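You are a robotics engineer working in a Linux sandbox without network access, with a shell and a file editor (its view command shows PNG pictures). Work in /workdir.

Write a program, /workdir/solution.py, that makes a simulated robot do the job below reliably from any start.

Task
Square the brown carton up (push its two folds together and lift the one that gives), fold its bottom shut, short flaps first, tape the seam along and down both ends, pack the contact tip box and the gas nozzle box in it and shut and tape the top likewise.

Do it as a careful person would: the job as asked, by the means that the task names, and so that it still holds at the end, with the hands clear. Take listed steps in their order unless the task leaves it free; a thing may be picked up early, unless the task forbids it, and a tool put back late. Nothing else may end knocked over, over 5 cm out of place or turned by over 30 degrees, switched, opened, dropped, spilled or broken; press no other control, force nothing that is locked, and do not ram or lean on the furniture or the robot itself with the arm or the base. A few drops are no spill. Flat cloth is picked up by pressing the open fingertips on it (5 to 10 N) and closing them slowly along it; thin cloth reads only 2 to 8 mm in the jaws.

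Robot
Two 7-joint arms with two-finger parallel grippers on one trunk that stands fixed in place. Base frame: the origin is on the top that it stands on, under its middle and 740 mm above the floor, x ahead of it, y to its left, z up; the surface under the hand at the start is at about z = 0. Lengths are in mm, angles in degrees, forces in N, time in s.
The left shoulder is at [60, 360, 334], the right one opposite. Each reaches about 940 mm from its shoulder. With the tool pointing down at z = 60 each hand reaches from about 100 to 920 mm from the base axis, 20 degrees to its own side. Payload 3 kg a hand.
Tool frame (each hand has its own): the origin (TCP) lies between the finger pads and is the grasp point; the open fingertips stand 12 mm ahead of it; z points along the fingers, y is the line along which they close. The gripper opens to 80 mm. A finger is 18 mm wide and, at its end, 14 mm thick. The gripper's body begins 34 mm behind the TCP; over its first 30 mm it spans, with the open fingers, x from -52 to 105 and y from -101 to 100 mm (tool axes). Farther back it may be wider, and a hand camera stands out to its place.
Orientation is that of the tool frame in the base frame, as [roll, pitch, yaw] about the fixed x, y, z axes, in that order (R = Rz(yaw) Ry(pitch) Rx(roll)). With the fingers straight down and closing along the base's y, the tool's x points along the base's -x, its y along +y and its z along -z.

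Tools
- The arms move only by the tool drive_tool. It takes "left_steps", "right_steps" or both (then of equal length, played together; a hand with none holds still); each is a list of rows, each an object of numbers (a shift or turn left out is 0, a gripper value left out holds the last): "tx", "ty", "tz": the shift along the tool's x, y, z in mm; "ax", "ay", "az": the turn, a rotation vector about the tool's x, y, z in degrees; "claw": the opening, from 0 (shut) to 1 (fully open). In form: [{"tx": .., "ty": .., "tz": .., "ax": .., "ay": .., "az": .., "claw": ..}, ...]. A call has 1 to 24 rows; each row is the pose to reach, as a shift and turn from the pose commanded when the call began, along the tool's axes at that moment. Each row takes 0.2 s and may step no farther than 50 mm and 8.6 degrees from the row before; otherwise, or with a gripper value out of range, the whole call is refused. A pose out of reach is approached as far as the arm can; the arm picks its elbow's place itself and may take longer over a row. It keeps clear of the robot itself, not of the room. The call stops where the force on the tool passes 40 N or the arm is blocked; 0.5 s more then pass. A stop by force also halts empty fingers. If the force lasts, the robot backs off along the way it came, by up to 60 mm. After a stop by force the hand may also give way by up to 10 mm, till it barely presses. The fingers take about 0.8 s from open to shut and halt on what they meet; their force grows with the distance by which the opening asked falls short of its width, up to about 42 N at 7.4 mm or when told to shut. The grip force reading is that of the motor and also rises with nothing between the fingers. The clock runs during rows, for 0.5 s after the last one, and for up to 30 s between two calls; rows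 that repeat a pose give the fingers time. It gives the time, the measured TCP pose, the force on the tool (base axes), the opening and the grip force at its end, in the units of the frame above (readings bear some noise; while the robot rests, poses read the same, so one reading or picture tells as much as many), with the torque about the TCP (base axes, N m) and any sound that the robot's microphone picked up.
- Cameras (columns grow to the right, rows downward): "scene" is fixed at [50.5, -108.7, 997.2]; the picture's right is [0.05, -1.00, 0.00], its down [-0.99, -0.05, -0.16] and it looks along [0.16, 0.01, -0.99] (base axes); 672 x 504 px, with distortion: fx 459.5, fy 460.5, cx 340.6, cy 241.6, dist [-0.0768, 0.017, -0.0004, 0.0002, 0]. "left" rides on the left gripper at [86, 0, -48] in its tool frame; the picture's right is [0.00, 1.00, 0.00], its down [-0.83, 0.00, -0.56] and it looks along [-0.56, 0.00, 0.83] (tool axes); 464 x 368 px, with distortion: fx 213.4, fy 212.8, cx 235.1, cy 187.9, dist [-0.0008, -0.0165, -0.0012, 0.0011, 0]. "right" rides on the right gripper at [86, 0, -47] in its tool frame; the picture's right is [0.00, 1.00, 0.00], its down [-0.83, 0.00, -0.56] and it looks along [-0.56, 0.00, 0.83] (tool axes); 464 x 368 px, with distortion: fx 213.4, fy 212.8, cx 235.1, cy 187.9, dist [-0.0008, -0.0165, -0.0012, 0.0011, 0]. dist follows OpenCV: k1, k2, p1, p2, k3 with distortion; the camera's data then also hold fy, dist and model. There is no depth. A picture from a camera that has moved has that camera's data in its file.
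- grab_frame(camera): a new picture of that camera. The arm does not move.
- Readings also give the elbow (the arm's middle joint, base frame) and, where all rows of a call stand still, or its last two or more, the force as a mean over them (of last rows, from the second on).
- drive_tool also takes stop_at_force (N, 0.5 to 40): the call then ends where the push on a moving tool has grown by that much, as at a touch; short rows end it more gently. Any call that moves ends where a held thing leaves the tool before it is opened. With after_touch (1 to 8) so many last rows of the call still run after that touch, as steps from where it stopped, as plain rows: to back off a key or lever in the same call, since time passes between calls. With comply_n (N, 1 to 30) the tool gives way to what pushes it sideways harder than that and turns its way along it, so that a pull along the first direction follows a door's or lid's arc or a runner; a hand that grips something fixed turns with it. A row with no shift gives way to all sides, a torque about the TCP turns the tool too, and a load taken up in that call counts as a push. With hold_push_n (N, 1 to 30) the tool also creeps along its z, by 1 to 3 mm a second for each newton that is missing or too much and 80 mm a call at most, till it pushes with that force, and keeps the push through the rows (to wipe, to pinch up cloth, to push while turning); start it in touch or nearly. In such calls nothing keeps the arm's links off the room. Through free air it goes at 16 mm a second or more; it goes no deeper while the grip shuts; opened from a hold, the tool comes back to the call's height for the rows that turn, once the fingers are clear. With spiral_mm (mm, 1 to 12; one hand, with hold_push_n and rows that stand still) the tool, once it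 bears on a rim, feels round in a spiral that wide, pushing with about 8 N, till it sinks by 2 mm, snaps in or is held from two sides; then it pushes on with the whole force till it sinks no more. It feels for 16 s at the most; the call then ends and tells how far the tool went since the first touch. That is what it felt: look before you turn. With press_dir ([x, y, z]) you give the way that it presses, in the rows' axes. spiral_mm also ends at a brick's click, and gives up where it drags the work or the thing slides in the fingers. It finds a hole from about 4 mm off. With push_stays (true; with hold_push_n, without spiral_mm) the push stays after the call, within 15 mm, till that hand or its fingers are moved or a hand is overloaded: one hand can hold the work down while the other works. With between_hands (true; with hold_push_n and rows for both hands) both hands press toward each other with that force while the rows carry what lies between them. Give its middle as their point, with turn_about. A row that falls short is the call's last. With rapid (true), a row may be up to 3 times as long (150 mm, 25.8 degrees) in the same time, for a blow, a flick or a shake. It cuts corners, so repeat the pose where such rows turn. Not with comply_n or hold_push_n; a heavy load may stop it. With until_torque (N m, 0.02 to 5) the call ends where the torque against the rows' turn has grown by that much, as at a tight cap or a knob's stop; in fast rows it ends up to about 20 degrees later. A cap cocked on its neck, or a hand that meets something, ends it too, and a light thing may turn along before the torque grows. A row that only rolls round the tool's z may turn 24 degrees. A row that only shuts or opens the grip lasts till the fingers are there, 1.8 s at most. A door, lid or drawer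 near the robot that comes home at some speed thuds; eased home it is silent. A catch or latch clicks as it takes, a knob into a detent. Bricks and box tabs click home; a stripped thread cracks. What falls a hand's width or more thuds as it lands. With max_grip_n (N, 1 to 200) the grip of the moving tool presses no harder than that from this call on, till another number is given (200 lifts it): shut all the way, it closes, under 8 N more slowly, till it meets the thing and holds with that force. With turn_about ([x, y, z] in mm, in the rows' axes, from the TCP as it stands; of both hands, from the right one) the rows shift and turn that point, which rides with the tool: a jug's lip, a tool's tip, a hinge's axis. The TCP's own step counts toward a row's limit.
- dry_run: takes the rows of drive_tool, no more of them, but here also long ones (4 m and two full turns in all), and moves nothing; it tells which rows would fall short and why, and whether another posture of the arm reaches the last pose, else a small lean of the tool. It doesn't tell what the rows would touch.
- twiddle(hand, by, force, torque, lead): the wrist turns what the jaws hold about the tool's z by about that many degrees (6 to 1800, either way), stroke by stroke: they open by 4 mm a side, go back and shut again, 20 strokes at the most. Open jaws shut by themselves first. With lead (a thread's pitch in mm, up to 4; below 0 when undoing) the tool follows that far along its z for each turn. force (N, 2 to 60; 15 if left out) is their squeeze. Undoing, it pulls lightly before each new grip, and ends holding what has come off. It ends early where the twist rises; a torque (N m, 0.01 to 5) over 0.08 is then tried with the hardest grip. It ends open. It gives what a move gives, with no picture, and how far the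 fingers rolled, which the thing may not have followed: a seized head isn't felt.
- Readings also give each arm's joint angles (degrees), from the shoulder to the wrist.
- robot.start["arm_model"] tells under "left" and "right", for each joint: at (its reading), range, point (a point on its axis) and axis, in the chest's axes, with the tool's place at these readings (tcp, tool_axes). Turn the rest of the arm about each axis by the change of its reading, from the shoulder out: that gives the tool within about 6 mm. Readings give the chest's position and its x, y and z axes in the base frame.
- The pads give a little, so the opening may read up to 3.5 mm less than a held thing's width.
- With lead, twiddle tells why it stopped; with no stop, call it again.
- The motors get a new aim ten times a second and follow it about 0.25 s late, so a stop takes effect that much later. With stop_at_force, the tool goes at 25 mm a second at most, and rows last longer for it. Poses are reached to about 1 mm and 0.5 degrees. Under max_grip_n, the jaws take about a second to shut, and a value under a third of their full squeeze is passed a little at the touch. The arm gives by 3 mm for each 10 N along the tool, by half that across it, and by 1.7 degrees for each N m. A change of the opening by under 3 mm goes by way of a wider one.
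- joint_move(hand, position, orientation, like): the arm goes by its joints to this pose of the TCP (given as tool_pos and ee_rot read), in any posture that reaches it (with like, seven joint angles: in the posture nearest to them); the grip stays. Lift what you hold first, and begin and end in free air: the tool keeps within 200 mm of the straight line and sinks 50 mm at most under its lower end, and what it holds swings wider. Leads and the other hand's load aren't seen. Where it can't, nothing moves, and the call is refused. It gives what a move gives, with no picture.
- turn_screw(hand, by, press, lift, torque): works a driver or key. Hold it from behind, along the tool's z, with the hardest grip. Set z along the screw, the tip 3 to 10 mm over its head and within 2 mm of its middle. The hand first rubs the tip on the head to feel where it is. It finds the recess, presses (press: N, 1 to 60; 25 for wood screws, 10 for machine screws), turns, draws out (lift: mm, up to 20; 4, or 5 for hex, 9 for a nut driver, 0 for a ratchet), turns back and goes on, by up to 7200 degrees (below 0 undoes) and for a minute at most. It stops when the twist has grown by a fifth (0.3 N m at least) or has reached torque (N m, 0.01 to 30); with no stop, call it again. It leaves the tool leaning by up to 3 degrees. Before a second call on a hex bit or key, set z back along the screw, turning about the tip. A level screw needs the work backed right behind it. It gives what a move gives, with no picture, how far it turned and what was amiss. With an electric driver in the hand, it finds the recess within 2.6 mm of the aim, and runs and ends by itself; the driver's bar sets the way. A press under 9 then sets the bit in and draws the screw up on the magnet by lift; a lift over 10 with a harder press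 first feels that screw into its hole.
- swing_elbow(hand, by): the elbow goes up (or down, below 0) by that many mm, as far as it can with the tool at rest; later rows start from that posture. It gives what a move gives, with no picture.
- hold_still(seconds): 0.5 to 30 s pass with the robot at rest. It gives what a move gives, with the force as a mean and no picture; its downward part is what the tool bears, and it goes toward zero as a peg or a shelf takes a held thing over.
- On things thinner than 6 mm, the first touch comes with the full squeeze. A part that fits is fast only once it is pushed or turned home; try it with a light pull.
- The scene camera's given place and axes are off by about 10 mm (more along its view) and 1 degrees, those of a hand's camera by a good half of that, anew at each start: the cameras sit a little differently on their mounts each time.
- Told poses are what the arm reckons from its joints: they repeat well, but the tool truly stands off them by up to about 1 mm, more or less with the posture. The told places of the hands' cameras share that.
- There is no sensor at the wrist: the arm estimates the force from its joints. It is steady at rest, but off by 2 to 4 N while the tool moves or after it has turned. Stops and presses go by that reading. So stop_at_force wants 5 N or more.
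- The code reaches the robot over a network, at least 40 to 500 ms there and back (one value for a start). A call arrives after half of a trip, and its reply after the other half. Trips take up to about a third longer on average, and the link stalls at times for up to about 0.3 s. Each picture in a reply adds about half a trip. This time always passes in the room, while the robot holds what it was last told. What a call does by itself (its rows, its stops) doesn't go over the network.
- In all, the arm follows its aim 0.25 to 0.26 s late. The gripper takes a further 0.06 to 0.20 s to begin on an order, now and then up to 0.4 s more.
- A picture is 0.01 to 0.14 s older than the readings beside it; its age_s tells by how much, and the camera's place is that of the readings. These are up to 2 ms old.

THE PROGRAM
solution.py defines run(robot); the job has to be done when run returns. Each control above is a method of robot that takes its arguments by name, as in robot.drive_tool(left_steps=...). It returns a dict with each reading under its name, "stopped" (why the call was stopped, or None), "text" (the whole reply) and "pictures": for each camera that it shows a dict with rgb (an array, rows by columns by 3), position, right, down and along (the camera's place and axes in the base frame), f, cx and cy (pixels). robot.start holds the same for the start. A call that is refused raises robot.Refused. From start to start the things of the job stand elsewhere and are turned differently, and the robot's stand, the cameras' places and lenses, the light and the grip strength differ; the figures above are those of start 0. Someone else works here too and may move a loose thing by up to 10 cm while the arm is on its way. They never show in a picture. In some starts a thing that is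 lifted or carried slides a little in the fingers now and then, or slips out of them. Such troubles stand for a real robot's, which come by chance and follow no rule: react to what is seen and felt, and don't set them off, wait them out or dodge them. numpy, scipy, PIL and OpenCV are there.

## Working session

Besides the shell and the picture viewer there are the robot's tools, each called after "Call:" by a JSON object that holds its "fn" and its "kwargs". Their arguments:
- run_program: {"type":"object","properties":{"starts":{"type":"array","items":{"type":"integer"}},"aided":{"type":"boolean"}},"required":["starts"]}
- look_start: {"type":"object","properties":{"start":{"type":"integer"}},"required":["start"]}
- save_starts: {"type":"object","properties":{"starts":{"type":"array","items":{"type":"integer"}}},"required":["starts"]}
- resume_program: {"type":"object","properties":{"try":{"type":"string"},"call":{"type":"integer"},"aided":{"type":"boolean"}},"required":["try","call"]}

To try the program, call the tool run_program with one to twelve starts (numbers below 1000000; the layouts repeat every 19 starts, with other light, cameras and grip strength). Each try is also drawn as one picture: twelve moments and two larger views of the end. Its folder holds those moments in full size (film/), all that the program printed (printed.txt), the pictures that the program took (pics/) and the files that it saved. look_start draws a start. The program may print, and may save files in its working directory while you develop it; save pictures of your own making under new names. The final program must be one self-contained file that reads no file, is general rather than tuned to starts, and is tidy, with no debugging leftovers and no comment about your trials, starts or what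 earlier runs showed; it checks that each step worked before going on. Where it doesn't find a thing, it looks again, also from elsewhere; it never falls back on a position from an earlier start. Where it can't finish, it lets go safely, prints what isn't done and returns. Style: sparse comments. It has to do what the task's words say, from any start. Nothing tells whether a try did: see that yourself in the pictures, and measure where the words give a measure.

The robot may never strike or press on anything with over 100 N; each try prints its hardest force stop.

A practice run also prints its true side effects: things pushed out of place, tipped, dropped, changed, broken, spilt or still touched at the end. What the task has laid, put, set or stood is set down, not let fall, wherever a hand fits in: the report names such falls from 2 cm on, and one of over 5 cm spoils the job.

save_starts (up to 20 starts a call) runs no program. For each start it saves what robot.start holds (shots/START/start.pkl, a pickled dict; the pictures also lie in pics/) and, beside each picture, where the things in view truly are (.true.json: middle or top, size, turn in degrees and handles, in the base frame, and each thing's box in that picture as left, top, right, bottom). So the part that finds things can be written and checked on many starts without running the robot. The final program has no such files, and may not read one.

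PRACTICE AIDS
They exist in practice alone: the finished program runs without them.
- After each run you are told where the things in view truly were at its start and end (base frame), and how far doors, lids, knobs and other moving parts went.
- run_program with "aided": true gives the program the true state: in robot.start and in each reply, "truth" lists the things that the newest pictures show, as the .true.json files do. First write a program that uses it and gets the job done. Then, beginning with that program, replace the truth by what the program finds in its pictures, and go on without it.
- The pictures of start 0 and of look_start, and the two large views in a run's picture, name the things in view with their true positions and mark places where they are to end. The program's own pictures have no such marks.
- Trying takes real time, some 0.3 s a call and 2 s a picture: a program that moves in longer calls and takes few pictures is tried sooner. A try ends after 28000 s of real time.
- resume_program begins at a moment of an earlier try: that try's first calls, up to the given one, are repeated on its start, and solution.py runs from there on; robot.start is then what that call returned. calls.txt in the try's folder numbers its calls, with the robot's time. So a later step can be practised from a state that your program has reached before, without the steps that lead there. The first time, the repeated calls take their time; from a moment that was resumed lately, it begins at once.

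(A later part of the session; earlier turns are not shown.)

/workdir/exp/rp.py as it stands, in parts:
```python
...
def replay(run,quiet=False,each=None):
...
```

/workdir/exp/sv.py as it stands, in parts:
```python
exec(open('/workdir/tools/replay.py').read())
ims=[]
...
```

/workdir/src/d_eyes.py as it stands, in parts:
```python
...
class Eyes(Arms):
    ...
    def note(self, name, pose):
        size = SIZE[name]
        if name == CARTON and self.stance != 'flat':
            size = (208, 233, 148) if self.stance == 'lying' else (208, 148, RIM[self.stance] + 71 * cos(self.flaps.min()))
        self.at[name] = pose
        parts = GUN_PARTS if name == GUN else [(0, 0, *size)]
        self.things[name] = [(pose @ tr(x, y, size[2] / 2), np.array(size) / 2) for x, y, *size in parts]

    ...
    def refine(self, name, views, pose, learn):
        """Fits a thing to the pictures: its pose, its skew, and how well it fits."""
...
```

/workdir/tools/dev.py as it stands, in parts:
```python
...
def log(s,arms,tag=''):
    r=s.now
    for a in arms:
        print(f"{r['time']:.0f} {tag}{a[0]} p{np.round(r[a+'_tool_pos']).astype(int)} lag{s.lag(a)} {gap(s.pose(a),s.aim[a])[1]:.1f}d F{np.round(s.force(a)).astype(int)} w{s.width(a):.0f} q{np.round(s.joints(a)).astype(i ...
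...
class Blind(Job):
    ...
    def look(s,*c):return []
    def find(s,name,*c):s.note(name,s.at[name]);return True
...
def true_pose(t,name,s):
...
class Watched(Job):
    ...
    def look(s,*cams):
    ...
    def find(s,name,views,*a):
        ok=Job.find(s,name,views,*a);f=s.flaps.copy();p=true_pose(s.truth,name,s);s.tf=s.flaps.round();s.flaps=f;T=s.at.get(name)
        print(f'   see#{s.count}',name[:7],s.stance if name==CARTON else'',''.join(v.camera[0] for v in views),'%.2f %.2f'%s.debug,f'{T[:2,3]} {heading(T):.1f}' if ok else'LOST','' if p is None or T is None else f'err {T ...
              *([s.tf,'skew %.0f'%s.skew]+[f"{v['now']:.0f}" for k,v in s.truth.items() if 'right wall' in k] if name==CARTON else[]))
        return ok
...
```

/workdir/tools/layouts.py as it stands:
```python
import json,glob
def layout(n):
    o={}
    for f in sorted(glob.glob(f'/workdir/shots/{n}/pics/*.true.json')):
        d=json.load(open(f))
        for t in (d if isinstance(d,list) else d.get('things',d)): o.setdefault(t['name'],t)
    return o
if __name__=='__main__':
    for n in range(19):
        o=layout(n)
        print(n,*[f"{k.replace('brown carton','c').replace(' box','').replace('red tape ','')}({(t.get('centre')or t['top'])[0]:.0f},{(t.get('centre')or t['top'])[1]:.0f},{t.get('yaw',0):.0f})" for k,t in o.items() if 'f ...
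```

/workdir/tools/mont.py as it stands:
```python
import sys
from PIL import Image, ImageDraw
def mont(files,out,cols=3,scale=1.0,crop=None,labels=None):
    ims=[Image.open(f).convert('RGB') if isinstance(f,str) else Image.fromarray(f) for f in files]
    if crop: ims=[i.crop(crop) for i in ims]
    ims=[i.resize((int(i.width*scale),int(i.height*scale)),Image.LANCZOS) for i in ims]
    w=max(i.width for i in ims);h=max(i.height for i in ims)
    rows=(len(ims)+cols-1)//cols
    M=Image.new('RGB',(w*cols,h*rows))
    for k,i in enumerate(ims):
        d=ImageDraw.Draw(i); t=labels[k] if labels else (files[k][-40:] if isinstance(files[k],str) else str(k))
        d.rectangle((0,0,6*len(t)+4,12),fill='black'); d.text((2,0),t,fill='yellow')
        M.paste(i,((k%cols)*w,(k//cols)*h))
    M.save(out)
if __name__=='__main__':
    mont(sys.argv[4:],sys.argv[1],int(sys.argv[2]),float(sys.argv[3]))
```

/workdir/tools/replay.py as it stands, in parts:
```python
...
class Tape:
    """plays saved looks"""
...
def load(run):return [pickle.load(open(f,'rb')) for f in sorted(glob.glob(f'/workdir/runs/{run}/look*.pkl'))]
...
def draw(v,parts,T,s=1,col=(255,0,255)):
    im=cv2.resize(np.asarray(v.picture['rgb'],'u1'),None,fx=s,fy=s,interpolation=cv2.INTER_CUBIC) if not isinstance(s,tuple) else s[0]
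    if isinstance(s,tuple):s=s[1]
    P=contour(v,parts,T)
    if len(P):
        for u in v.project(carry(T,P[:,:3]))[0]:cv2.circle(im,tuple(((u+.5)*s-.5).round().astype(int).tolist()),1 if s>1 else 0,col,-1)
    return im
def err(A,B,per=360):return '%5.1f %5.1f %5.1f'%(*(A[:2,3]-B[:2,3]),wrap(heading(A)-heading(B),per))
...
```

Call:
{"fn": "run_program", "kwargs": {"starts": [38,39,40,42,44,45,46,51], "aided": true}}

```text
start 38: the program ran to its end; ended at 135 s after 72 calls; force stops 0; side effects: none; picture: runs/045_start38/film.png
truly, at the start (base frame, mm): brown carton middle [163.0, -194.0, 2.0], turned -65.0 degrees; contact tip box middle [228.0, 131.0, 14.0], turned -118.0 degrees; brown carton inside top [127.0, -211.0, 74.0], turned -65.0 degrees; gas nozzle box middle [312.0, 36.0, 18.0], turned 96.0 degrees; leaflet middle [545.0, -143.0, 128.0], turned -84.0 degrees; red tape gun middle [150.0, -508.0, 29.0], turned -9.0 degrees; brown carton back wall middle [222.0, -321.0, 11.0], turned to 178.0 degrees (shut 90.0, open 0.0); brown carton back top flap middle [296.0, -286.0, 11.0], turned to 0.0 degrees (shut 90.0, open 0.0); brown carton back bottom flap middle [149.0, -356.0, 11.0], turned to 0.0 degrees (shut 90.0, open 0.0); brown carton front top flap middle [236.0, -160.0, 2.0], turned to 0.0 degrees (shut 90.0, open 0.0)
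truly, at the end (base frame, mm): brown carton middle [163.0, -194.0, 2.0], turned -65.0 degrees; contact tip box middle [228.0, 131.0, 14.0], turned -118.0 degrees; brown carton inside top [127.0, -211.0, 74.0], turned -65.0 degrees; gas nozzle box middle [312.0, 36.0, 18.0], turned 96.0 degrees; leaflet middle [545.0, -143.0, 128.0], turned -84.0 degrees; drive roller box middle [695.0, 400.0, 16.0], turned -90.0 degrees
truly, parts that move: brown carton back wall turns from 90 (shut) to 0 (open) degrees: 178 at the start, 178 to 178 on the way, 178 at the end; brown carton back top flap turns from 90 (shut) to 0 (open) degrees: 0 at the start, 0 to 0 on the way, 0 at the end; brown carton back bottom flap turns from 90 (shut) to 0 (open) degrees: 0 at the start, 0 to 0 on the way, 0 at the end; brown carton front top flap turns from 90 (shut) to 0 (open) degrees: 0 at the start, 0 to 0 on the way, 0 at the end; brown carton right top flap turns from 90 (shut) to 0 (open) degrees: -0 at the start, -0 to -0 on the way, -0 at the end; brown carton left top flap turns from 90 (shut) to 0 (open) degrees: 0 at the start, 0 to 0 on the way, 0 at the end; brown carton left wall turns from 90 (shut) to 0 (open) degrees: 2 at the start, 2 to 2 on the way, 2 at the end; brown carton front bottom flap turns from 90 (shut) to 0 (open) degrees: 0 at the start, 0 to 0 on the way, 0 at the end
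TROUBLE the arms cannot follow the planned move
TROUBLE the arms cannot follow the planned move

start 39: the program ran to its end; ended at 831 s after 476 calls; force stops 0; side effects: none; picture: runs/045_start39/film.png
truly, at the start (base frame, mm): brown carton middle [248.0, 112.0, 2.0], turned 87.0 degrees; contact tip box middle [249.0, -139.0, 14.0], turned 136.0 degrees; brown carton inside top [287.0, 109.0, 74.0], turned 87.0 degrees; gas nozzle box middle [96.0, -111.0, 18.0], turned 31.0 degrees; brown carton back bottom flap middle [336.0, 247.0, 11.0], turned to 0.0 degrees (shut 90.0, open 0.0); brown carton right bottom flap middle [334.0, 277.0, 4.0], turned to -0.0 degrees (shut 90.0, open 0.0); brown carton left bottom flap middle [323.0, 77.0, 8.0], turned to 0.0 degrees (shut 90.0, open 0.0); brown carton back wall middle [255.0, 251.0, 11.0], turned to 178.0 degrees (shut 90.0, open 0.0); brown carton front bottom flap middle [329.0, 107.0, 2.0], turned to 0.0 degrees (shut 90.0, open 0.0); brown carton left wall middle [246.0, 81.0, 8.0], turned to 2.0 degrees (shut 90.0, open 0.0); brown carton back top flap middle [174.0, 255.0, 11.0], turned to 0.0 degrees (shut 90.0, open 0.0)
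truly, at the end (base frame, mm): brown carton middle [362.0, 134.0, 112.0], turned 90.0 degrees; contact tip box middle [295.0, -400.0, 14.0], turned -180.0 degrees; gas nozzle box middle [96.0, -111.0, 18.0], turned 31.0 degrees; brown carton front bottom flap middle [365.0, 134.0, 194.0], turned to 0.1 degrees (shut 90.0, open 0.0); brown carton right bottom flap middle [291.0, 208.0, 172.0], turned to 63.4 degrees (shut 90.0, open 0.0); brown carton right wall middle [291.0, 240.0, 114.0], turned to 87.0 degrees (shut 90.0, open 0.0)
truly, parts that move: brown carton back bottom flap turns from 90 (shut) to 0 (open) degrees: 0 at the start, -1.3 to 0 on the way, -1.3 at the end; brown carton right bottom flap turns from 90 (shut) to 0 (open) degrees: -0 at the start, -0 to 108.8 on the way, 63.4 at the end; brown carton left bottom flap turns from 90 (shut) to 0 (open) degrees: 0 at the start, 0 to 0 on the way, 0 at the end; brown carton back wall turns from 90 (shut) to 0 (open) degrees: 178 at the start, 46.5 to 178 on the way, 93 at the end; brown carton front bottom flap turns from 90 (shut) to 0 (open) degrees: 0 at the start, 0 to 0.1 on the way, 0.1 at the end; brown carton left wall turns from 90 (shut) to 0 (open) degrees: 2 at the start, 2 to 133.5 on the way, 87 at the end; brown carton back top flap turns from 90 (shut) to 0 (open) degrees: 0 at the start, 0 to 1.4 on the way, 1.3 at the end; brown carton front top flap turns from 90 (shut) to 0 (open) degrees: 0 at the start, 0 to 1.9 on the way, 0.1 at the end
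TROUBLE could not fold the flaps
TROUBLE could not fold the flaps

start 40: the program ran to its end; ended at 858 s after 551 calls; force stops 0; side effects: none; picture: runs/045_start40/film.png
truly, at the start (base frame, mm): contact tip box middle [312.0, 47.0, 14.0], turned 60.0 degrees; brown carton inside top [130.0, -124.0, 74.0], turned -92.0 degrees; gas nozzle box middle [349.0, -90.0, 18.0], turned -96.0 degrees; leaflet middle [572.0, -322.0, 128.0], turned -98.0 degrees; brown carton back top flap middle [246.0, -268.0, 11.0], turned to 0.0 degrees (shut 90.0, open 0.0); brown carton back wall middle [164.0, -265.0, 11.0], turned to 178.0 degrees (shut 90.0, open 0.0); red tape gun middle [134.0, -580.0, 29.0], turned -11.0 degrees; brown carton front top flap middle [251.0, -128.0, 2.0], turned to 0.0 degrees (shut 90.0, open 0.0); brown carton left top flap middle [248.0, -98.0, 8.0], turned to 0.0 degrees (shut 90.0, open 0.0); brown carton back bottom flap middle [83.0, -263.0, 11.0], turned to 0.0 degrees (shut 90.0, open 0.0); brown carton left wall middle [170.0, -96.0, 8.0], turned to 2.0 degrees (shut 90.0, open 0.0); drive roller box middle [695.0, 300.0, 16.0], turned -90.0 degrees
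truly, at the end (base frame, mm): brown carton middle [218.0, 127.0, 117.0], turned -90.0 degrees; contact tip box middle [468.0, 440.0, 14.0], turned 0.0 degrees; brown carton inside top [290.0, 127.0, 156.0], turned -90.0 degrees; gas nozzle box middle [494.0, 0.0, 18.0], turned 180.0 degrees; leaflet middle [572.0, -322.0, 128.0], turned -98.0 degrees; brown carton back bottom flap middle [362.0, 119.0, 198.0], turned to 0.0 degrees (shut 90.0, open 0.0); brown carton left bottom flap middle [289.0, 193.0, 174.0], turned to 63.4 degrees (shut 90.0, open 0.0); brown carton left wall middle [291.0, 225.0, 117.0], turned to 86.9 degrees (shut 90.0, open 0.0); drive roller box middle [695.0, 300.0, 16.0], turned -90.0 degrees; brown carton back wall middle [362.0, 119.0, 117.0], turned to 93.1 degrees (shut 90.0, open 0.0)
truly, parts that move: brown carton back top flap turns from 90 (shut) to 0 (open) degrees: 0 at the start, -0.5 to 0.9 on the way, 0.8 at the end; brown carton back wall turns from 90 (shut) to 0 (open) degrees: 178 at the start, 46.9 to 178 on the way, 93.1 at the end; brown carton front top flap turns from 90 (shut) to 0 (open) degrees: 0 at the start, 0 to 2.3 on the way, 0.8 at the end; brown carton left top flap turns from 90 (shut) to 0 (open) degrees: 0 at the start, 0 to 0.3 on the way, 0.2 at the end; brown carton back bottom flap turns from 90 (shut) to 0 (open) degrees: 0 at the start, 0 to 0 on the way, 0 at the end; brown carton left wall turns from 90 (shut) to 0 (open) degrees: 2 at the start, 2 to 133.1 on the way, 86.9 at the end; brown carton front bottom flap turns from 90 (shut) to 0 (open) degrees: 0 at the start, -1.2 to 0 on the way, -1.2 at the end; brown carton left bottom flap turns from 90 (shut) to 0 (open) degrees: 0 at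 the start, 0 to 108.3 on the way, 63.4 at the end
TROUBLE could not fold the flaps
TROUBLE could not fold the flaps

start 42: the program ran to its end; ended at 678 s after 475 calls; force stops 0; side effects: none; picture: runs/045_start42/film.png
truly, at the start (base frame, mm): brown carton middle [121.0, 173.0, 2.0], turned 62.0 degrees; contact tip box middle [37.0, -188.0, 14.0], turned -147.0 degrees; brown carton inside top [156.0, 154.0, 74.0], turned 62.0 degrees; gas nozzle box middle [270.0, -17.0, 18.0], turned -16.0 degrees; red tape gun middle [110.0, 537.0, 29.0], turned 165.0 degrees; brown carton right wall middle [201.0, 323.0, 4.0], turned to 2.0 degrees (shut 90.0, open 0.0); brown carton right bottom flap middle [269.0, 286.0, 4.0], turned to -0.0 degrees (shut 90.0, open 0.0); brown carton back bottom flap middle [258.0, 258.0, 11.0], turned to 0.0 degrees (shut 90.0, open 0.0); brown carton front bottom flap middle [193.0, 135.0, 2.0], turned to 0.0 degrees (shut 90.0, open 0.0); brown carton left bottom flap middle [175.0, 110.0, 8.0], turned to 0.0 degrees (shut 90.0, open 0.0); brown carton back wall middle [187.0, 296.0, 11.0], turned to 178.0 degrees (shut 90.0, open 0.0); brown carton back top flap middle [115.0, 335.0, 11.0], turned to 0.0 degrees (shut 90.0, open 0.0)
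truly, at the end (base frame, mm): brown carton middle [359.0, 130.0, 112.0], turned 90.0 degrees; contact tip box middle [37.0, -188.0, 14.0], turned -147.0 degrees; gas nozzle box middle [294.0, -480.0, 18.0], turned -180.0 degrees; brown carton front bottom flap middle [361.0, 130.0, 194.0], turned to 0.1 degrees (shut 90.0, open 0.0); brown carton right bottom flap middle [287.0, 203.0, 172.0], turned to 63.8 degrees (shut 90.0, open 0.0); brown carton right wall middle [287.0, 235.0, 114.0], turned to 87.0 degrees (shut 90.0, open 0.0)
truly, parts that move: brown carton right wall turns from 90 (shut) to 0 (open) degrees: 2 at the start, 2 to 133.6 on the way, 87 at the end; brown carton right bottom flap turns from 90 (shut) to 0 (open) degrees: -0 at the start, -0 to 108.9 on the way, 63.8 at the end; brown carton back bottom flap turns from 90 (shut) to 0 (open) degrees: 0 at the start, -1.5 to 0 on the way, -1.3 at the end; brown carton front bottom flap turns from 90 (shut) to 0 (open) degrees: 0 at the start, 0 to 0.2 on the way, 0.1 at the end; brown carton left bottom flap turns from 90 (shut) to 0 (open) degrees: 0 at the start, 0 to 0.3 on the way, 0.2 at the end; brown carton back wall turns from 90 (shut) to 0 (open) degrees: 178 at the start, 46.4 to 178 on the way, 93 at the end; brown carton back top flap turns from 90 (shut) to 0 (open) degrees: 0 at the start, 0 to 1.4 on the way, 1.3 at the end; brown carton left wall turns from 90 (shut) to 0 (open) degrees: 2 at the start, 2 to 133.6 on the way, 87 at the end
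TROUBLE could not fold the flaps
TROUBLE could not fold the flaps

start 44: the program ran to its end; ended at 899 s after 546 calls; force stops 0; side effects: none; picture: runs/045_start44/film.png
truly, at the start (base frame, mm): brown carton middle [207.0, -212.0, 2.0], turned -116.0 degrees; contact tip box middle [120.0, 59.0, 14.0], turned 112.0 degrees; brown carton inside top [172.0, -194.0, 74.0], turned -116.0 degrees; gas nozzle box middle [283.0, -13.0, 18.0], turned -110.0 degrees; leaflet middle [556.0, -264.0, 128.0], turned -79.0 degrees; brown carton back top flap middle [219.0, -373.0, 11.0], turned to 0.0 degrees (shut 90.0, open 0.0); brown carton left top flap middle [290.0, -219.0, 8.0], turned to 0.0 degrees (shut 90.0, open 0.0); red tape gun middle [144.0, -545.0, 29.0], turned 13.0 degrees; brown carton front top flap middle [280.0, -248.0, 2.0], turned to 0.0 degrees (shut 90.0, open 0.0); brown carton left wall middle [220.0, -185.0, 8.0], turned to 2.0 degrees (shut 90.0, open 0.0)
truly, at the end (base frame, mm): brown carton middle [201.0, 129.0, 117.0], turned -90.0 degrees; contact tip box middle [395.0, -397.0, 14.0], turned 94.0 degrees; gas nozzle box middle [496.0, 440.0, 18.0], turned -180.0 degrees; leaflet middle [556.0, -264.0, 128.0], turned -79.0 degrees; brown carton back bottom flap middle [344.0, 121.0, 198.0], turned to 0.0 degrees (shut 90.0, open 0.0); drive roller box middle [695.0, 300.0, 16.0], turned -90.0 degrees
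truly, parts that move: brown carton back top flap turns from 90 (shut) to 0 (open) degrees: 0 at the start, -0.3 to 0.8 on the way, 0.7 at the end; brown carton left top flap turns from 90 (shut) to 0 (open) degrees: 0 at the start, 0 to 0.2 on the way, 0.2 at the end; brown carton front top flap turns from 90 (shut) to 0 (open) degrees: 0 at the start, 0 to 2.4 on the way, 0.9 at the end; brown carton left wall turns from 90 (shut) to 0 (open) degrees: 2 at the start, 2 to 133.6 on the way, 86.9 at the end; brown carton back wall turns from 90 (shut) to 0 (open) degrees: 178 at the start, 46.4 to 178 on the way, 93.1 at the end; brown carton left bottom flap turns from 90 (shut) to 0 (open) degrees: 0 at the start, 0 to 108.2 on the way, 63.4 at the end; brown carton front bottom flap turns from 90 (shut) to 0 (open) degrees: 0 at the start, -1.2 to 0.1 on the way, -1.2 at the end; brown carton back bottom flap turns from 90 (shut) to 0 (open) degrees: 0 at the start, 0 to 0 on the way, 0 at the end
TROUBLE could not fold the flaps
TROUBLE could not fold the flaps

start 45: the program ran to its end; ended at 685 s after 483 calls; force stops 0; side effects: none; picture: runs/045_start45/film.png
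truly, at the start (base frame, mm): contact tip box middle [154.0, -220.0, 14.0], turned 167.0 degrees; brown carton inside top [196.0, 168.0, 74.0], turned 21.0 degrees; gas nozzle box middle [101.0, -29.0, 18.0], turned -88.0 degrees; red tape gun middle [246.0, 475.0, 29.0], turned 180.0 degrees; brown carton back top flap middle [283.0, 331.0, 11.0], turned to 0.0 degrees (shut 90.0, open 0.0); brown carton back wall middle [312.0, 255.0, 11.0], turned to 178.0 degrees (shut 90.0, open 0.0); brown carton right bottom flap middle [368.0, 194.0, 4.0], turned to -0.0 degrees (shut 90.0, open 0.0); brown carton back bottom flap middle [342.0, 180.0, 11.0], turned to 0.0 degrees (shut 90.0, open 0.0); brown carton left top flap middle [126.0, 266.0, 8.0], turned to 0.0 degrees (shut 90.0, open 0.0)
truly, at the end (base frame, mm): brown carton middle [392.0, 130.0, 117.0], turned 90.0 degrees; contact tip box middle [93.0, -160.0, 14.0], turned 179.0 degrees; gas nozzle box middle [372.0, -480.0, 18.0], turned 0.0 degrees; brown carton front bottom flap middle [392.0, 130.0, 198.0], turned to 0.1 degrees (shut 90.0, open 0.0); brown carton right bottom flap middle [319.0, 203.0, 174.0], turned to 64.2 degrees (shut 90.0, open 0.0); brown carton right wall middle [321.0, 235.0, 117.0], turned to 87.1 degrees (shut 90.0, open 0.0); brown carton back bottom flap middle [248.0, 137.0, 198.0], turned to -1.3 degrees (shut 90.0, open 0.0)
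truly, parts that move: brown carton back top flap turns from 90 (shut) to 0 (open) degrees: 0 at the start, 0 to 1.2 on the way, 1.1 at the end; brown carton back wall turns from 90 (shut) to 0 (open) degrees: 178 at the start, 46.8 to 178 on the way, 92.9 at the end; brown carton right bottom flap turns from 90 (shut) to 0 (open) degrees: -0 at the start, -0 to 108.9 on the way, 64.2 at the end; brown carton back bottom flap turns from 90 (shut) to 0 (open) degrees: 0 at the start, -1.3 to 0 on the way, -1.3 at the end; brown carton left top flap turns from 90 (shut) to 0 (open) degrees: 0 at the start, 0 to 0 on the way, 0 at the end; brown carton right wall turns from 90 (shut) to 0 (open) degrees: 2 at the start, 2 to 133.2 on the way, 87.1 at the end; brown carton front bottom flap turns from 90 (shut) to 0 (open) degrees: 0 at the start, 0 to 0.1 on the way, 0.1 at the end; brown carton front top flap turns from 90 (shut) to 0 (open) degrees: 0 at the start, 0 to 1.8 on the way, 0.5 at the end
TROUBLE could not fold the flaps
TROUBLE could not fold the flaps

start 46: the program ran to its end; ended at 929 s after 580 calls; force stops 0; side effects: none; picture: runs/045_start46/film.png
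truly, at the start (base frame, mm): contact tip box middle [357.0, 13.0, 14.0], turned 70.0 degrees; brown carton inside top [59.0, -186.0, 74.0], turned -84.0 degrees; gas nozzle box middle [130.0, 36.0, 18.0], turned 38.0 degrees; leaflet middle [555.0, -158.0, 128.0], turned -104.0 degrees; red tape gun middle [139.0, -520.0, 29.0], turned 3.0 degrees; brown carton back top flap middle [195.0, -312.0, 11.0], turned to 0.0 degrees (shut 90.0, open 0.0); brown carton back wall middle [114.0, -321.0, 11.0], turned to 178.0 degrees (shut 90.0, open 0.0); brown carton left top flap middle [172.0, -143.0, 8.0], turned to 0.0 degrees (shut 90.0, open 0.0); brown carton front top flap middle [180.0, -173.0, 2.0], turned to 0.0 degrees (shut 90.0, open 0.0); brown carton back bottom flap middle [34.0, -330.0, 11.0], turned to 0.0 degrees (shut 90.0, open 0.0)
truly, at the end (base frame, mm): brown carton middle [187.0, 124.0, 117.0], turned -91.0 degrees; contact tip box middle [445.0, -479.0, 14.0], turned 0.0 degrees; brown carton inside top [259.0, 123.0, 156.0], turned -91.0 degrees; gas nozzle box middle [345.0, 480.0, 18.0], turned 0.0 degrees; leaflet middle [606.0, -195.0, 128.0], turned -105.0 degrees; brown carton back bottom flap middle [331.0, 116.0, 198.0], turned to 0.0 degrees (shut 90.0, open 0.0); brown carton left bottom flap middle [258.0, 190.0, 174.0], turned to 63.3 degrees (shut 90.0, open 0.0); drive roller box middle [695.0, 400.0, 16.0], turned -90.0 degrees
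truly, parts that move: brown carton back top flap turns from 90 (shut) to 0 (open) degrees: 0 at the start, -0.7 to 0.7 on the way, 0.7 at the end; brown carton back wall turns from 90 (shut) to 0 (open) degrees: 178 at the start, 46.4 to 178 on the way, 92.8 at the end; brown carton left top flap turns from 90 (shut) to 0 (open) degrees: 0 at the start, 0 to 0.4 on the way, 0.3 at the end; brown carton front top flap turns from 90 (shut) to 0 (open) degrees: 0 at the start, 0 to 3 on the way, 0.9 at the end; brown carton back bottom flap turns from 90 (shut) to 0 (open) degrees: 0 at the start, 0 to 0 on the way, 0 at the end; brown carton left wall turns from 90 (shut) to 0 (open) degrees: 2 at the start, 2 to 133.6 on the way, 87.2 at the end; brown carton front bottom flap turns from 90 (shut) to 0 (open) degrees: 0 at the start, -1.5 to 0.1 on the way, -1.3 at the end; brown carton left bottom flap turns from 90 (shut) to 0 (open) degrees: 0 at the start, 0 to 108.1 on the way, 63.3 at the end
TROUBLE could not fold the flaps
TROUBLE could not fold the flaps

start 51: the program ran to its end; ended at 795 s after 506 calls; force stops 0; side effects: none; picture: runs/045_start51/film.png
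truly, at the start (base frame, mm): brown carton middle [291.0, 247.0, 2.0], turned 155.0 degrees; contact tip box middle [359.0, -116.0, 14.0], turned -52.0 degrees; brown carton inside top [308.0, 282.0, 74.0], turned 155.0 degrees; gas nozzle box middle [276.0, 11.0, 18.0], turned 128.0 degrees; red tape gun middle [322.0, 507.0, 29.0], turned 170.0 degrees; brown carton left bottom flap middle [351.0, 304.0, 8.0], turned to 0.0 degrees (shut 90.0, open 0.0); brown carton front bottom flap middle [326.0, 320.0, 2.0], turned to 0.0 degrees (shut 90.0, open 0.0); brown carton back bottom flap middle [199.0, 380.0, 11.0], turned to 0.0 degrees (shut 90.0, open 0.0); brown carton left wall middle [318.0, 234.0, 8.0], turned to 2.0 degrees (shut 90.0, open 0.0); brown carton left top flap middle [285.0, 164.0, 8.0], turned to 0.0 degrees (shut 90.0, open 0.0)
truly, at the end (base frame, mm): brown carton middle [388.0, 117.0, 117.0], turned 89.0 degrees; contact tip box middle [120.0, -119.0, 14.0], turned -90.0 degrees; gas nozzle box middle [420.0, -480.0, 18.0], turned 0.0 degrees; brown carton right bottom flap middle [316.0, 191.0, 174.0], turned to 64.7 degrees (shut 90.0, open 0.0); brown carton front bottom flap middle [388.0, 117.0, 198.0], turned to 0.1 degrees (shut 90.0, open 0.0); brown carton right wall middle [318.0, 224.0, 117.0], turned to 86.9 degrees (shut 90.0, open 0.0); brown carton back bottom flap middle [244.0, 127.0, 198.0], turned to -1.4 degrees (shut 90.0, open 0.0)
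truly, parts that move: brown carton left bottom flap turns from 90 (shut) to 0 (open) degrees: 0 at the start, 0 to 0 on the way, 0 at the end; brown carton front bottom flap turns from 90 (shut) to 0 (open) degrees: 0 at the start, 0 to 0.1 on the way, 0.1 at the end; brown carton back bottom flap turns from 90 (shut) to 0 (open) degrees: 0 at the start, -1.5 to 0 on the way, -1.4 at the end; brown carton left wall turns from 90 (shut) to 0 (open) degrees: 2 at the start, 2 to 133.4 on the way, 86.9 at the end; brown carton left top flap turns from 90 (shut) to 0 (open) degrees: 0 at the start, 0 to 0 on the way, 0 at the end; brown carton front top flap turns from 90 (shut) to 0 (open) degrees: 0 at the start, 0 to 2.2 on the way, 0.3 at the end; brown carton back wall turns from 90 (shut) to 0 (open) degrees: 178 at the start, 46.6 to 178 on the way, 93.1 at the end; brown carton back top flap turns from 90 (shut) to 0 (open) degrees: 0 at the start, 0 to 1.1 on the way, 1 at the end
TROUBLE could not fold the flaps
TROUBLE could not fold the flaps
```

```bash
cd /workdir; sed -i 's/s.tf=s.flaps.round();s.flaps=f;/s.tf=s.flaps.round();s.flaps[:]=f;/' tools/dev.py; cat tools/lg.sh; cat > tools/sm.sh <<'E'
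#!/bin/bash
# summary of a log: sm.sh RUN START [max lines]
grep -E "=====|see#|hold#|TAPE|TROUBLE|FAIL|flaps|carton [0-9]|trim|edge|REFUSED|swing|cpu|Stopped|The carton|Error|>" /workdir/runs/$1_start$2/log.txt | cut -c1-${4:-150} | head -${3:-60}
E
bash tools/sm.sh 045 38 40 200; bash tools/sm.sh 045 46 64
```

```text
# lg.sh RUN START FROM TO : log lines between two patterns
f=$(ls -d /workdir/runs/$1_start$2)/log.txt; sed -n "/$3/,/${4:-ZZZZ}/p" $f | sed 's/  */ /g;s/\[ /[/g;s/brown carton/c/g;s/stopped in row/STOP/;s/; the commanded.*//' | if [ -z "$Q" ]; then sed 's/ q\[[^]]*\]//'; else cat; fi | cut -c1-${W:-150}
===== find the things 0 19:24:08
   see#3 brown c flat lrslrlr 0.80 0.88 [ 195.2 -257.8] -64.9 err [3.3 0.2] 0.1 [0. 0. 0. 0.] skew -0
   see#3 red tap  lrslrlr 0.46 0.78 [ 151.7 -508.4] -8.1 
   see#3 contact  lrslrlr 0.73 0.89 [228.2 131.6] 61.5 err [0.2 0.6] -0.5
   see#3 gas noz  lrslrlr 0.77 0.98 [311.9  35.8] 96.4 err [-0.1 -0.2] 0.4
   edge 740.0 [-350. -724.  740.  856.] {'wall fittings -724.0': array([-550., -724.]), 'leaflet': array([ 544., -144.])} [  1.6  -5.2 -10.    0.7   0.4   0.1   3.1  -0.7  -5.5  -0.5   0.1  -0.2   4.6
===== choose the work place 37 19:25:16
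===== bring the tape gun over 37 19:25:18
 > pick_script ['red tape gun', 'right'] -3 r[-137    5   31  166 -154  -17  -98] m5 c-7 0.3s
 > pick_script ['red tape gun', 'right'] 2 r[ -55    8  -35  162 -158  -22  -80] m6 c3 0.4s
 > pick_script ['red tape gun', 'right'] -11 r[  19  -33 -121  153  162  -30  -98] m-1 c-24 0.1s
 > pick_script ['red tape gun', 'right'] -10 r[ -5  36 -89 171  68  76   4] m-3 c-23 0.1s
 > pick_script ['red tape gun', 'right'] 4 r[ -27   18  -57  158 -152  -28  -80] m5 c7 0.2s
 > pick_script ['red tape gun', 'right'] 4 r[ -23   20  -63  159 -147  -29   94] m4 c6 0.1s
 > pick_script ['red tape gun', 'right'] 0 r[  72  -16 -126  162  141  -29 -164] m4 c-2 0.1s
 > pick_script ['red tape gun', 'right'] 4 r[ -27   18  -57  158 -152  -28  -80] m5 c7 0.4s
   see#4 red tap  r 0.28 0.62 [ 200.  -464.3] -121.5 err [50.  43.7] 67.5
   see#5 red tap  lr 0.32 0.65 [ 199.7 -464.2] -121.1 err [49.7 43.8] 67.9
 > pick_script ['red tape gun', 'right'] -5 r[  45   25  -77  163 -136  -31   70] m2 c-11 0.8s
TROUBLE the arms cannot follow the planned move ['go', 'pass_gun', 'shift', 'take', 'perform']
75 FAIL r p[ 104 -537  122] lag[0. 0. 0.] 0.0d F[-2 -1 -2] w55 q[ -16   11  -65  157 -164  -33  -65] 
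   see#6 brown c flat slr 0.83 0.71 [ 195.7 -257.1] -63.9 err [3.8 0.8] 1.1 [0. 0. 0. 0.] skew 0 2
===== bring the tape gun over 98 19:26:37
 > pick_script ['red tape gun', 'right'] -1 r[ 146  -17 -152  154  158  -31 -200] m2 c-3 0.1s
 > pick_script ['red tape gun', 'right'] -5 r[  45   25  -77  163 -136  -31   70] m2 c-11 0.1s
 > pick_script ['red tape gun', 'right'] -2 r[112  65 -82 172  66  74 -86] m-3 c-6 0.1s
 > pick_script ['red tape gun', 'right'] 2 r[-78 -47 102 166  43  62 -68] m1 c1 0.1s
 > pick_script ['red tape gun', 'right'] -7 r[-102   24   87  166  138  -25 -188] m5 c-16 0.1s
 > pick_script ['red tape gun', 'right'] -6 r[-101   23   87  166  138  -25   -8] m5 c-15 0.1s
 > pick_script ['red tape gun', 'right'] -9 r[ -93    8   44  166 -158  -18 -104] m-5 c-20 0.1s
 > pick_script ['red tape gun', 'right'] 2 r[-78 -47 102 166  43  62 -68] m1 c1 0.3s
   see#7 red tap  r 0.42 0.65 [ 221.1 -478.4] -154.8 err [71.1 29.6] 34.2
   see#8 red tap  lr 0.43 0.66 [ 220.9 -478.2] -154.5 err [70.9 29.8] 34.5
 > pick_script ['red tape gun', 'right'] 9 r[-80 -73 103 160  61  76 -74] m9 c24 0.0s
   see#9 red tap  r 0.42 0.71 [ 151.6 -501. ] -19.3 err [1.6 7. ] -10.3
   see#10 red tap  lr 0.45 0.72 [ 151.6 -501.2] -19.2 err [1.6 6.8] -10.2
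 > pick_script ['red tape gun', 'right'] -11 r[-137    4   22  171 -146  -17 -116] m2 c-24 0.2s
TROUBLE the arms cannot follow the planned move ['go', 'pass_gun', 'shift', 'take', 'perform']
Stopped: the arms cannot follow the planned move. Not done: bring the tape gun over, make room, square the carton, stand it bottom up, fold the bottom, tape the bottom, stand it upright, pack the boxe
cpu 20 MB 248
===== find the things 0 19:24:39
   see#3 brown c flat lrslrlr 0.64 0.87 [ 105.5 -250. ] -84.3 err [0.4 1.5] -0.3 [0. 0. 0. 0.] skew 0
   see#3 red tap  lrslrlr 0.53 0.76 [ 137.8 -519.5] 3.3 
   see#3 contact  lrslrlr 0.71 0.87 [357.2  13.8] 70.3 err [0.2 0.8] 0.3
   see#3 gas noz  lrslrlr 0.68 0.91 [129.2  36.8] 38.2 err [-0.8  0.8] 0.2
   edge 740.0 [-350. -728.  740.  856.] {'wall fittings -728.0': array([-550., -728.]), 'leaflet': array([ 556., -156.])} [ 3.   0.7 -7.5 -0.3  0.4  1
===== choose the work place 34 19:25:40
===== bring the tape gun over 34 19:25:42
 > pick_script ['red tape gun', 'right'] -0 r[ -77   17  -23  153 -153  -32 -152] m1 c-2 0.2s
 > pick_script ['red tape gun', 'right'] 3 r[ -30   17  -65  160 -142  -27 -110] m6 c5 0.2s
 > pick_script ['red tape gun', 'right'] 0 r[ 14  55 -91 170  74  82   4] m-1 c7 0.2s
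 > pick_script ['red tape gun', 'right'] 1 r[  0  67 -85 169  81 101 -14] m-0 c0 0.2s
 > pick_script ['red tape gun', 'right'] 3 r[ -21   24  -65  156 -146  -31  -98] m2 c5 0.2s
 > pick_script ['red tape gun', 'right'] 3 r[ -22   23  -65  156 -146  -31   82] m2 c5 0.2s
 > pick_script ['red tape gun', 'right'] 0 r[  80  -14 -136  160  139  -28 -176] m5 c-1 0.2s
 > pick_script ['red tape gun', 'right'] 3 r[ -30   17  -65  160 -142  -27 -110] m6 c5 1.2s
   see#4 red tap  r 0.48 0.71 [ 137.3 -519.9] 2.7 err [-1.7  0.1] -0.3
   hold#5 0.91 [ 1.5 -0.   3.9] -5 true [3.1 0.3 5. ] -4
 > put_script ['right'] 9 r[  25   68   47   62  -48   69 -200] m9 c51 0.1s
REFUSED joint_move right [ 17. -23. -10. 156. -90.  49. -47.] it found no way there; nothing moved
REFUSED joint_move right [   5.   -7.  -37.  159. -116.   19.  -69.] it found no way there; nothing moved
   hold#6 0.82 [-0.  0. -0.] -0 true [2.7 0.9 0.4] 2
===== make room 98 19:27:14
 > pick_script ['contact tip box', 'left'] 13 l[ 99  21 -44 143  36  25  94] m25 c65 0.0s
 > pick_script ['contact tip box', 'right'] 14 r[ 30  18  19 141 -15  23  -8] m33 c65 0.0s
 > pick_script ['contact tip box', 'right'] 14 r[ 30  18  19 141 -15  23  -8] m33 c65 0.0s
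   see#7 contact  r 0.82 0.96 [357.8  12.9] 70.3 err [ 0.8 -0.1] 0.3
 > put_script ['right'] 13 r[-10   9  -7 155   4  16 -20] m19 c25 0.0s
 > pick_script ['gas nozzle box', 'left'] -3 l[ -60  -26  128  140 -137  -30  -98] m3 c-8 0.1s
 > pick_script ['gas nozzle box', 'right'] -3 r[ 14  17  59 153 -39  23  58] m21 c-8 0.1s
 > pick_script ['gas nozzle box', 'left'] 5 l[ -70  -22  140  138 -148  -28   94] m5 c10 0.1s
 > pick_script ['gas nozzle box', 'right'] 5 r[-12  64  80 148 -83  63 -98] m26 c10 0.1s
 > pick_script ['gas nozzle box', 'left'] -3 l[  79   15  -27  153 -114  -23 -140] m10 c-7 0.1s
 > pick_script ['gas nozzle box', 'right'] -3 r[ 19  23  54 143 -20  39  40] m28 c-7 0.1s
 > pick_script ['gas nozzle box', 'left'] -3 l[-47  -4 131 159 -16  29 -32] m13 c-7 0.1s
 > pick_script ['gas nozzle box', 'right'] -3 r[ 145   39  -73  146 -100  -30  -44] m3 c-7 0.1s
 > pick_script ['gas nozzle box', 'left'] -1 l[ -12   47   83  155  -73   61 -176] m17 c-5 0.0s
 > pick_script ['gas nozzle box', 'right'] -1 r[ 53   8  19 157 -62   8  82] m11 c-5 0.1s
 > pick_script ['gas nozzle box', 'left'] 10 l[  72   15  -14  147 -133  -21   64] m11 c20 0.1s
 > pick_script ['gas nozzle box', 'left'] 9 l[  71   17  -12  144 -138  -23   58] m9 c18 0.0s
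   see#8 gas noz  l 0.70 0.90 [129.8  36.8] 38.1 err [-0.2  0.8] 0.1
 > put_script ['left'] 9 l[  61  -18  -92  162  -43   37 -170] m12 c26 0.0s
REFUSED joint_move left [ 66.  -3. -49. 149. -86.  12. -58.] it found no way there; nothing moved
REFUSED joint_move left [  72.    7.  -33.  146. -111.   -6.   -0.] it found no way there; nothing moved
REFUSED joint_move left [ 66.  -3. -49. 149. -86.  12. -58.] it found no way there; nothing moved
===== square the carton 170 19:28:50
 > drag_script ['left', -110, 40, -135] 10 l[  1  45  81 134 -60  54 -98] m16 c22 2.6s
   see#9 brown c flat ls 0.58 0.77 [ 106.9 -249.8] -84.7 err [1.8 1.7] -0.7 [0. 0. 0. 0.] skew 0
   see#10 brown c flat slr 0.89 0.87 [276.4  16. ] -103.4 err [ 1.2 -2. ] -0.4 [0. 0. 0. 0.] skew -0
 > drag_script ['right', 30, 0, 90] 13 r[ 44  -6  15 155   3  31  70] m19 c87 0.1s
   see#11 brown c flat rs 0.90 0.73 [276.1  16.5] -102.8 err [ 0.8 -1.5] 0.2 [0. 0. 0. 0.] skew 0
   see#12 brown c flat slr 0.90 0.84 [296.2  26. ] -98.9 err [ 0.6 -1.8] 0.1 [0. 0. 0. 0.] skew -0 2
 > square_script [] 6 l[  60   14  -41  144 -153  -27   76] m6 c67 r[-18 -41  82 168  59  45 -74] m6 c43 0.9s
   see#13 brown c flat lr 0.80 0.61 [299.3  29.4] -99.8 err [3.8 1.6] -0.8 [0. 0. 0. 0.] skew 0 2
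   see#14 brown c lying slr 0.75 0.89 [297.5 -40. ] 89.7 err [-0.6  0. ] -0.5 [0. 0. 0. 0.] skew -9 81
===== stand it bottom up 294 19:31:30
 > roll_script [np.float64(90.0), 35, -125, 25] 10 l[ -84  -62  107  155  105  131 -110] m14 c26 r[ -20   15   20  157   61   73 -111] m15 c17 0.9s
   see#15 brown c lying s 0.73 0.77 [297.9 -39.5] 88.5 err [-0.2  0.5] -1.7 [0. 0. 0. 0.] skew -8 81
   see#16 brown c bottom up slr 0.48 0.80 [251.5 109.8] 89.4 err [ 1.5 -0.7] -0.5 [ 0. -0.  0.  0.] skew 0 90
===== fold the bottom 332 19:32:28
 > short_script [np.int64(1), 'left', -1] 5 l[ -18  -74   50  166   47   83 -188] m5 c32 0.3s
   see#17 brown c bottom up rs 0.34 0.78 [251.9 110.4] 90.0 err [ 1.9 -0.1] 0.1 [ 0. -0.  0.  0.] skew 1 90
   see#18 brown c bottom up slr 0.40 0.70 [256.  112.3] 92.1 err [1.2 0.1] 0.3 [53. -0. -0.  0.] skew 3 87
   flaps [50.  0.  0.  0.]
```

```bash
cd /workdir; cat >> tools/replay.py <<'E'
def at_look(run,k):
    """Eyes as they were at look k (1-based) of a watched run"""
    d=pickle.load(open(f'/workdir/runs/{run}/look{k:03d}.pkl','rb'));e=Job(Tape(d));e.mounts=d['mounts'].copy();e.knowledge=d['knowledge'];e.stance,e.flaps=d['stance'],d['flaps'].copy()
    e.hold,e.held=d['hold'],d['held']
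    for n,T in d['at'].items():e.note(n,T)
    return e,d,e.look(*d['pics'])
E
cat > exp/g5.py <<'E'
exec(open('/workdir/tools/replay.py').read())
ims=[]
for run,k in(('045_start38',4),('045_start38',9),('045_start46',4)):
    e,d,V=at_look(run,k);p=true_pose(d['truth'],GUN,e);v=V[0]
    print(e.refine(GUN,V,p,False)[2],err(e.refine(GUN,V,p,False)[0],p),err(e.refine(GUN,V,d['at'][GUN],False)[0],p),e.refine(GUN,V,d['at'][GUN],False)[2])
    ims+=[draw(v,SHAPES[GUN],p,1),np.dstack([v.kinds[k]*255 for k in('red','roll','bench')]).astype('u1')]
    e.find(GUN,V);ims.append(draw(v,SHAPES[GUN],e.at[GUN],1))
mont(ims,'v/a.png',3,1)
E
python3 exp/g5.py
```

```text
0.5630966159990247  -0.6   1.9   0.3  -0.5   1.9   0.3 0.5682434473870969
0.7166779420102936   1.8  -0.7   0.9  70.8  29.3 -145.4 0.5570878925446038
0.7131486562048567  -1.7   0.1  -0.3  -1.7   0.1  -0.3 0.7137338673246318
```

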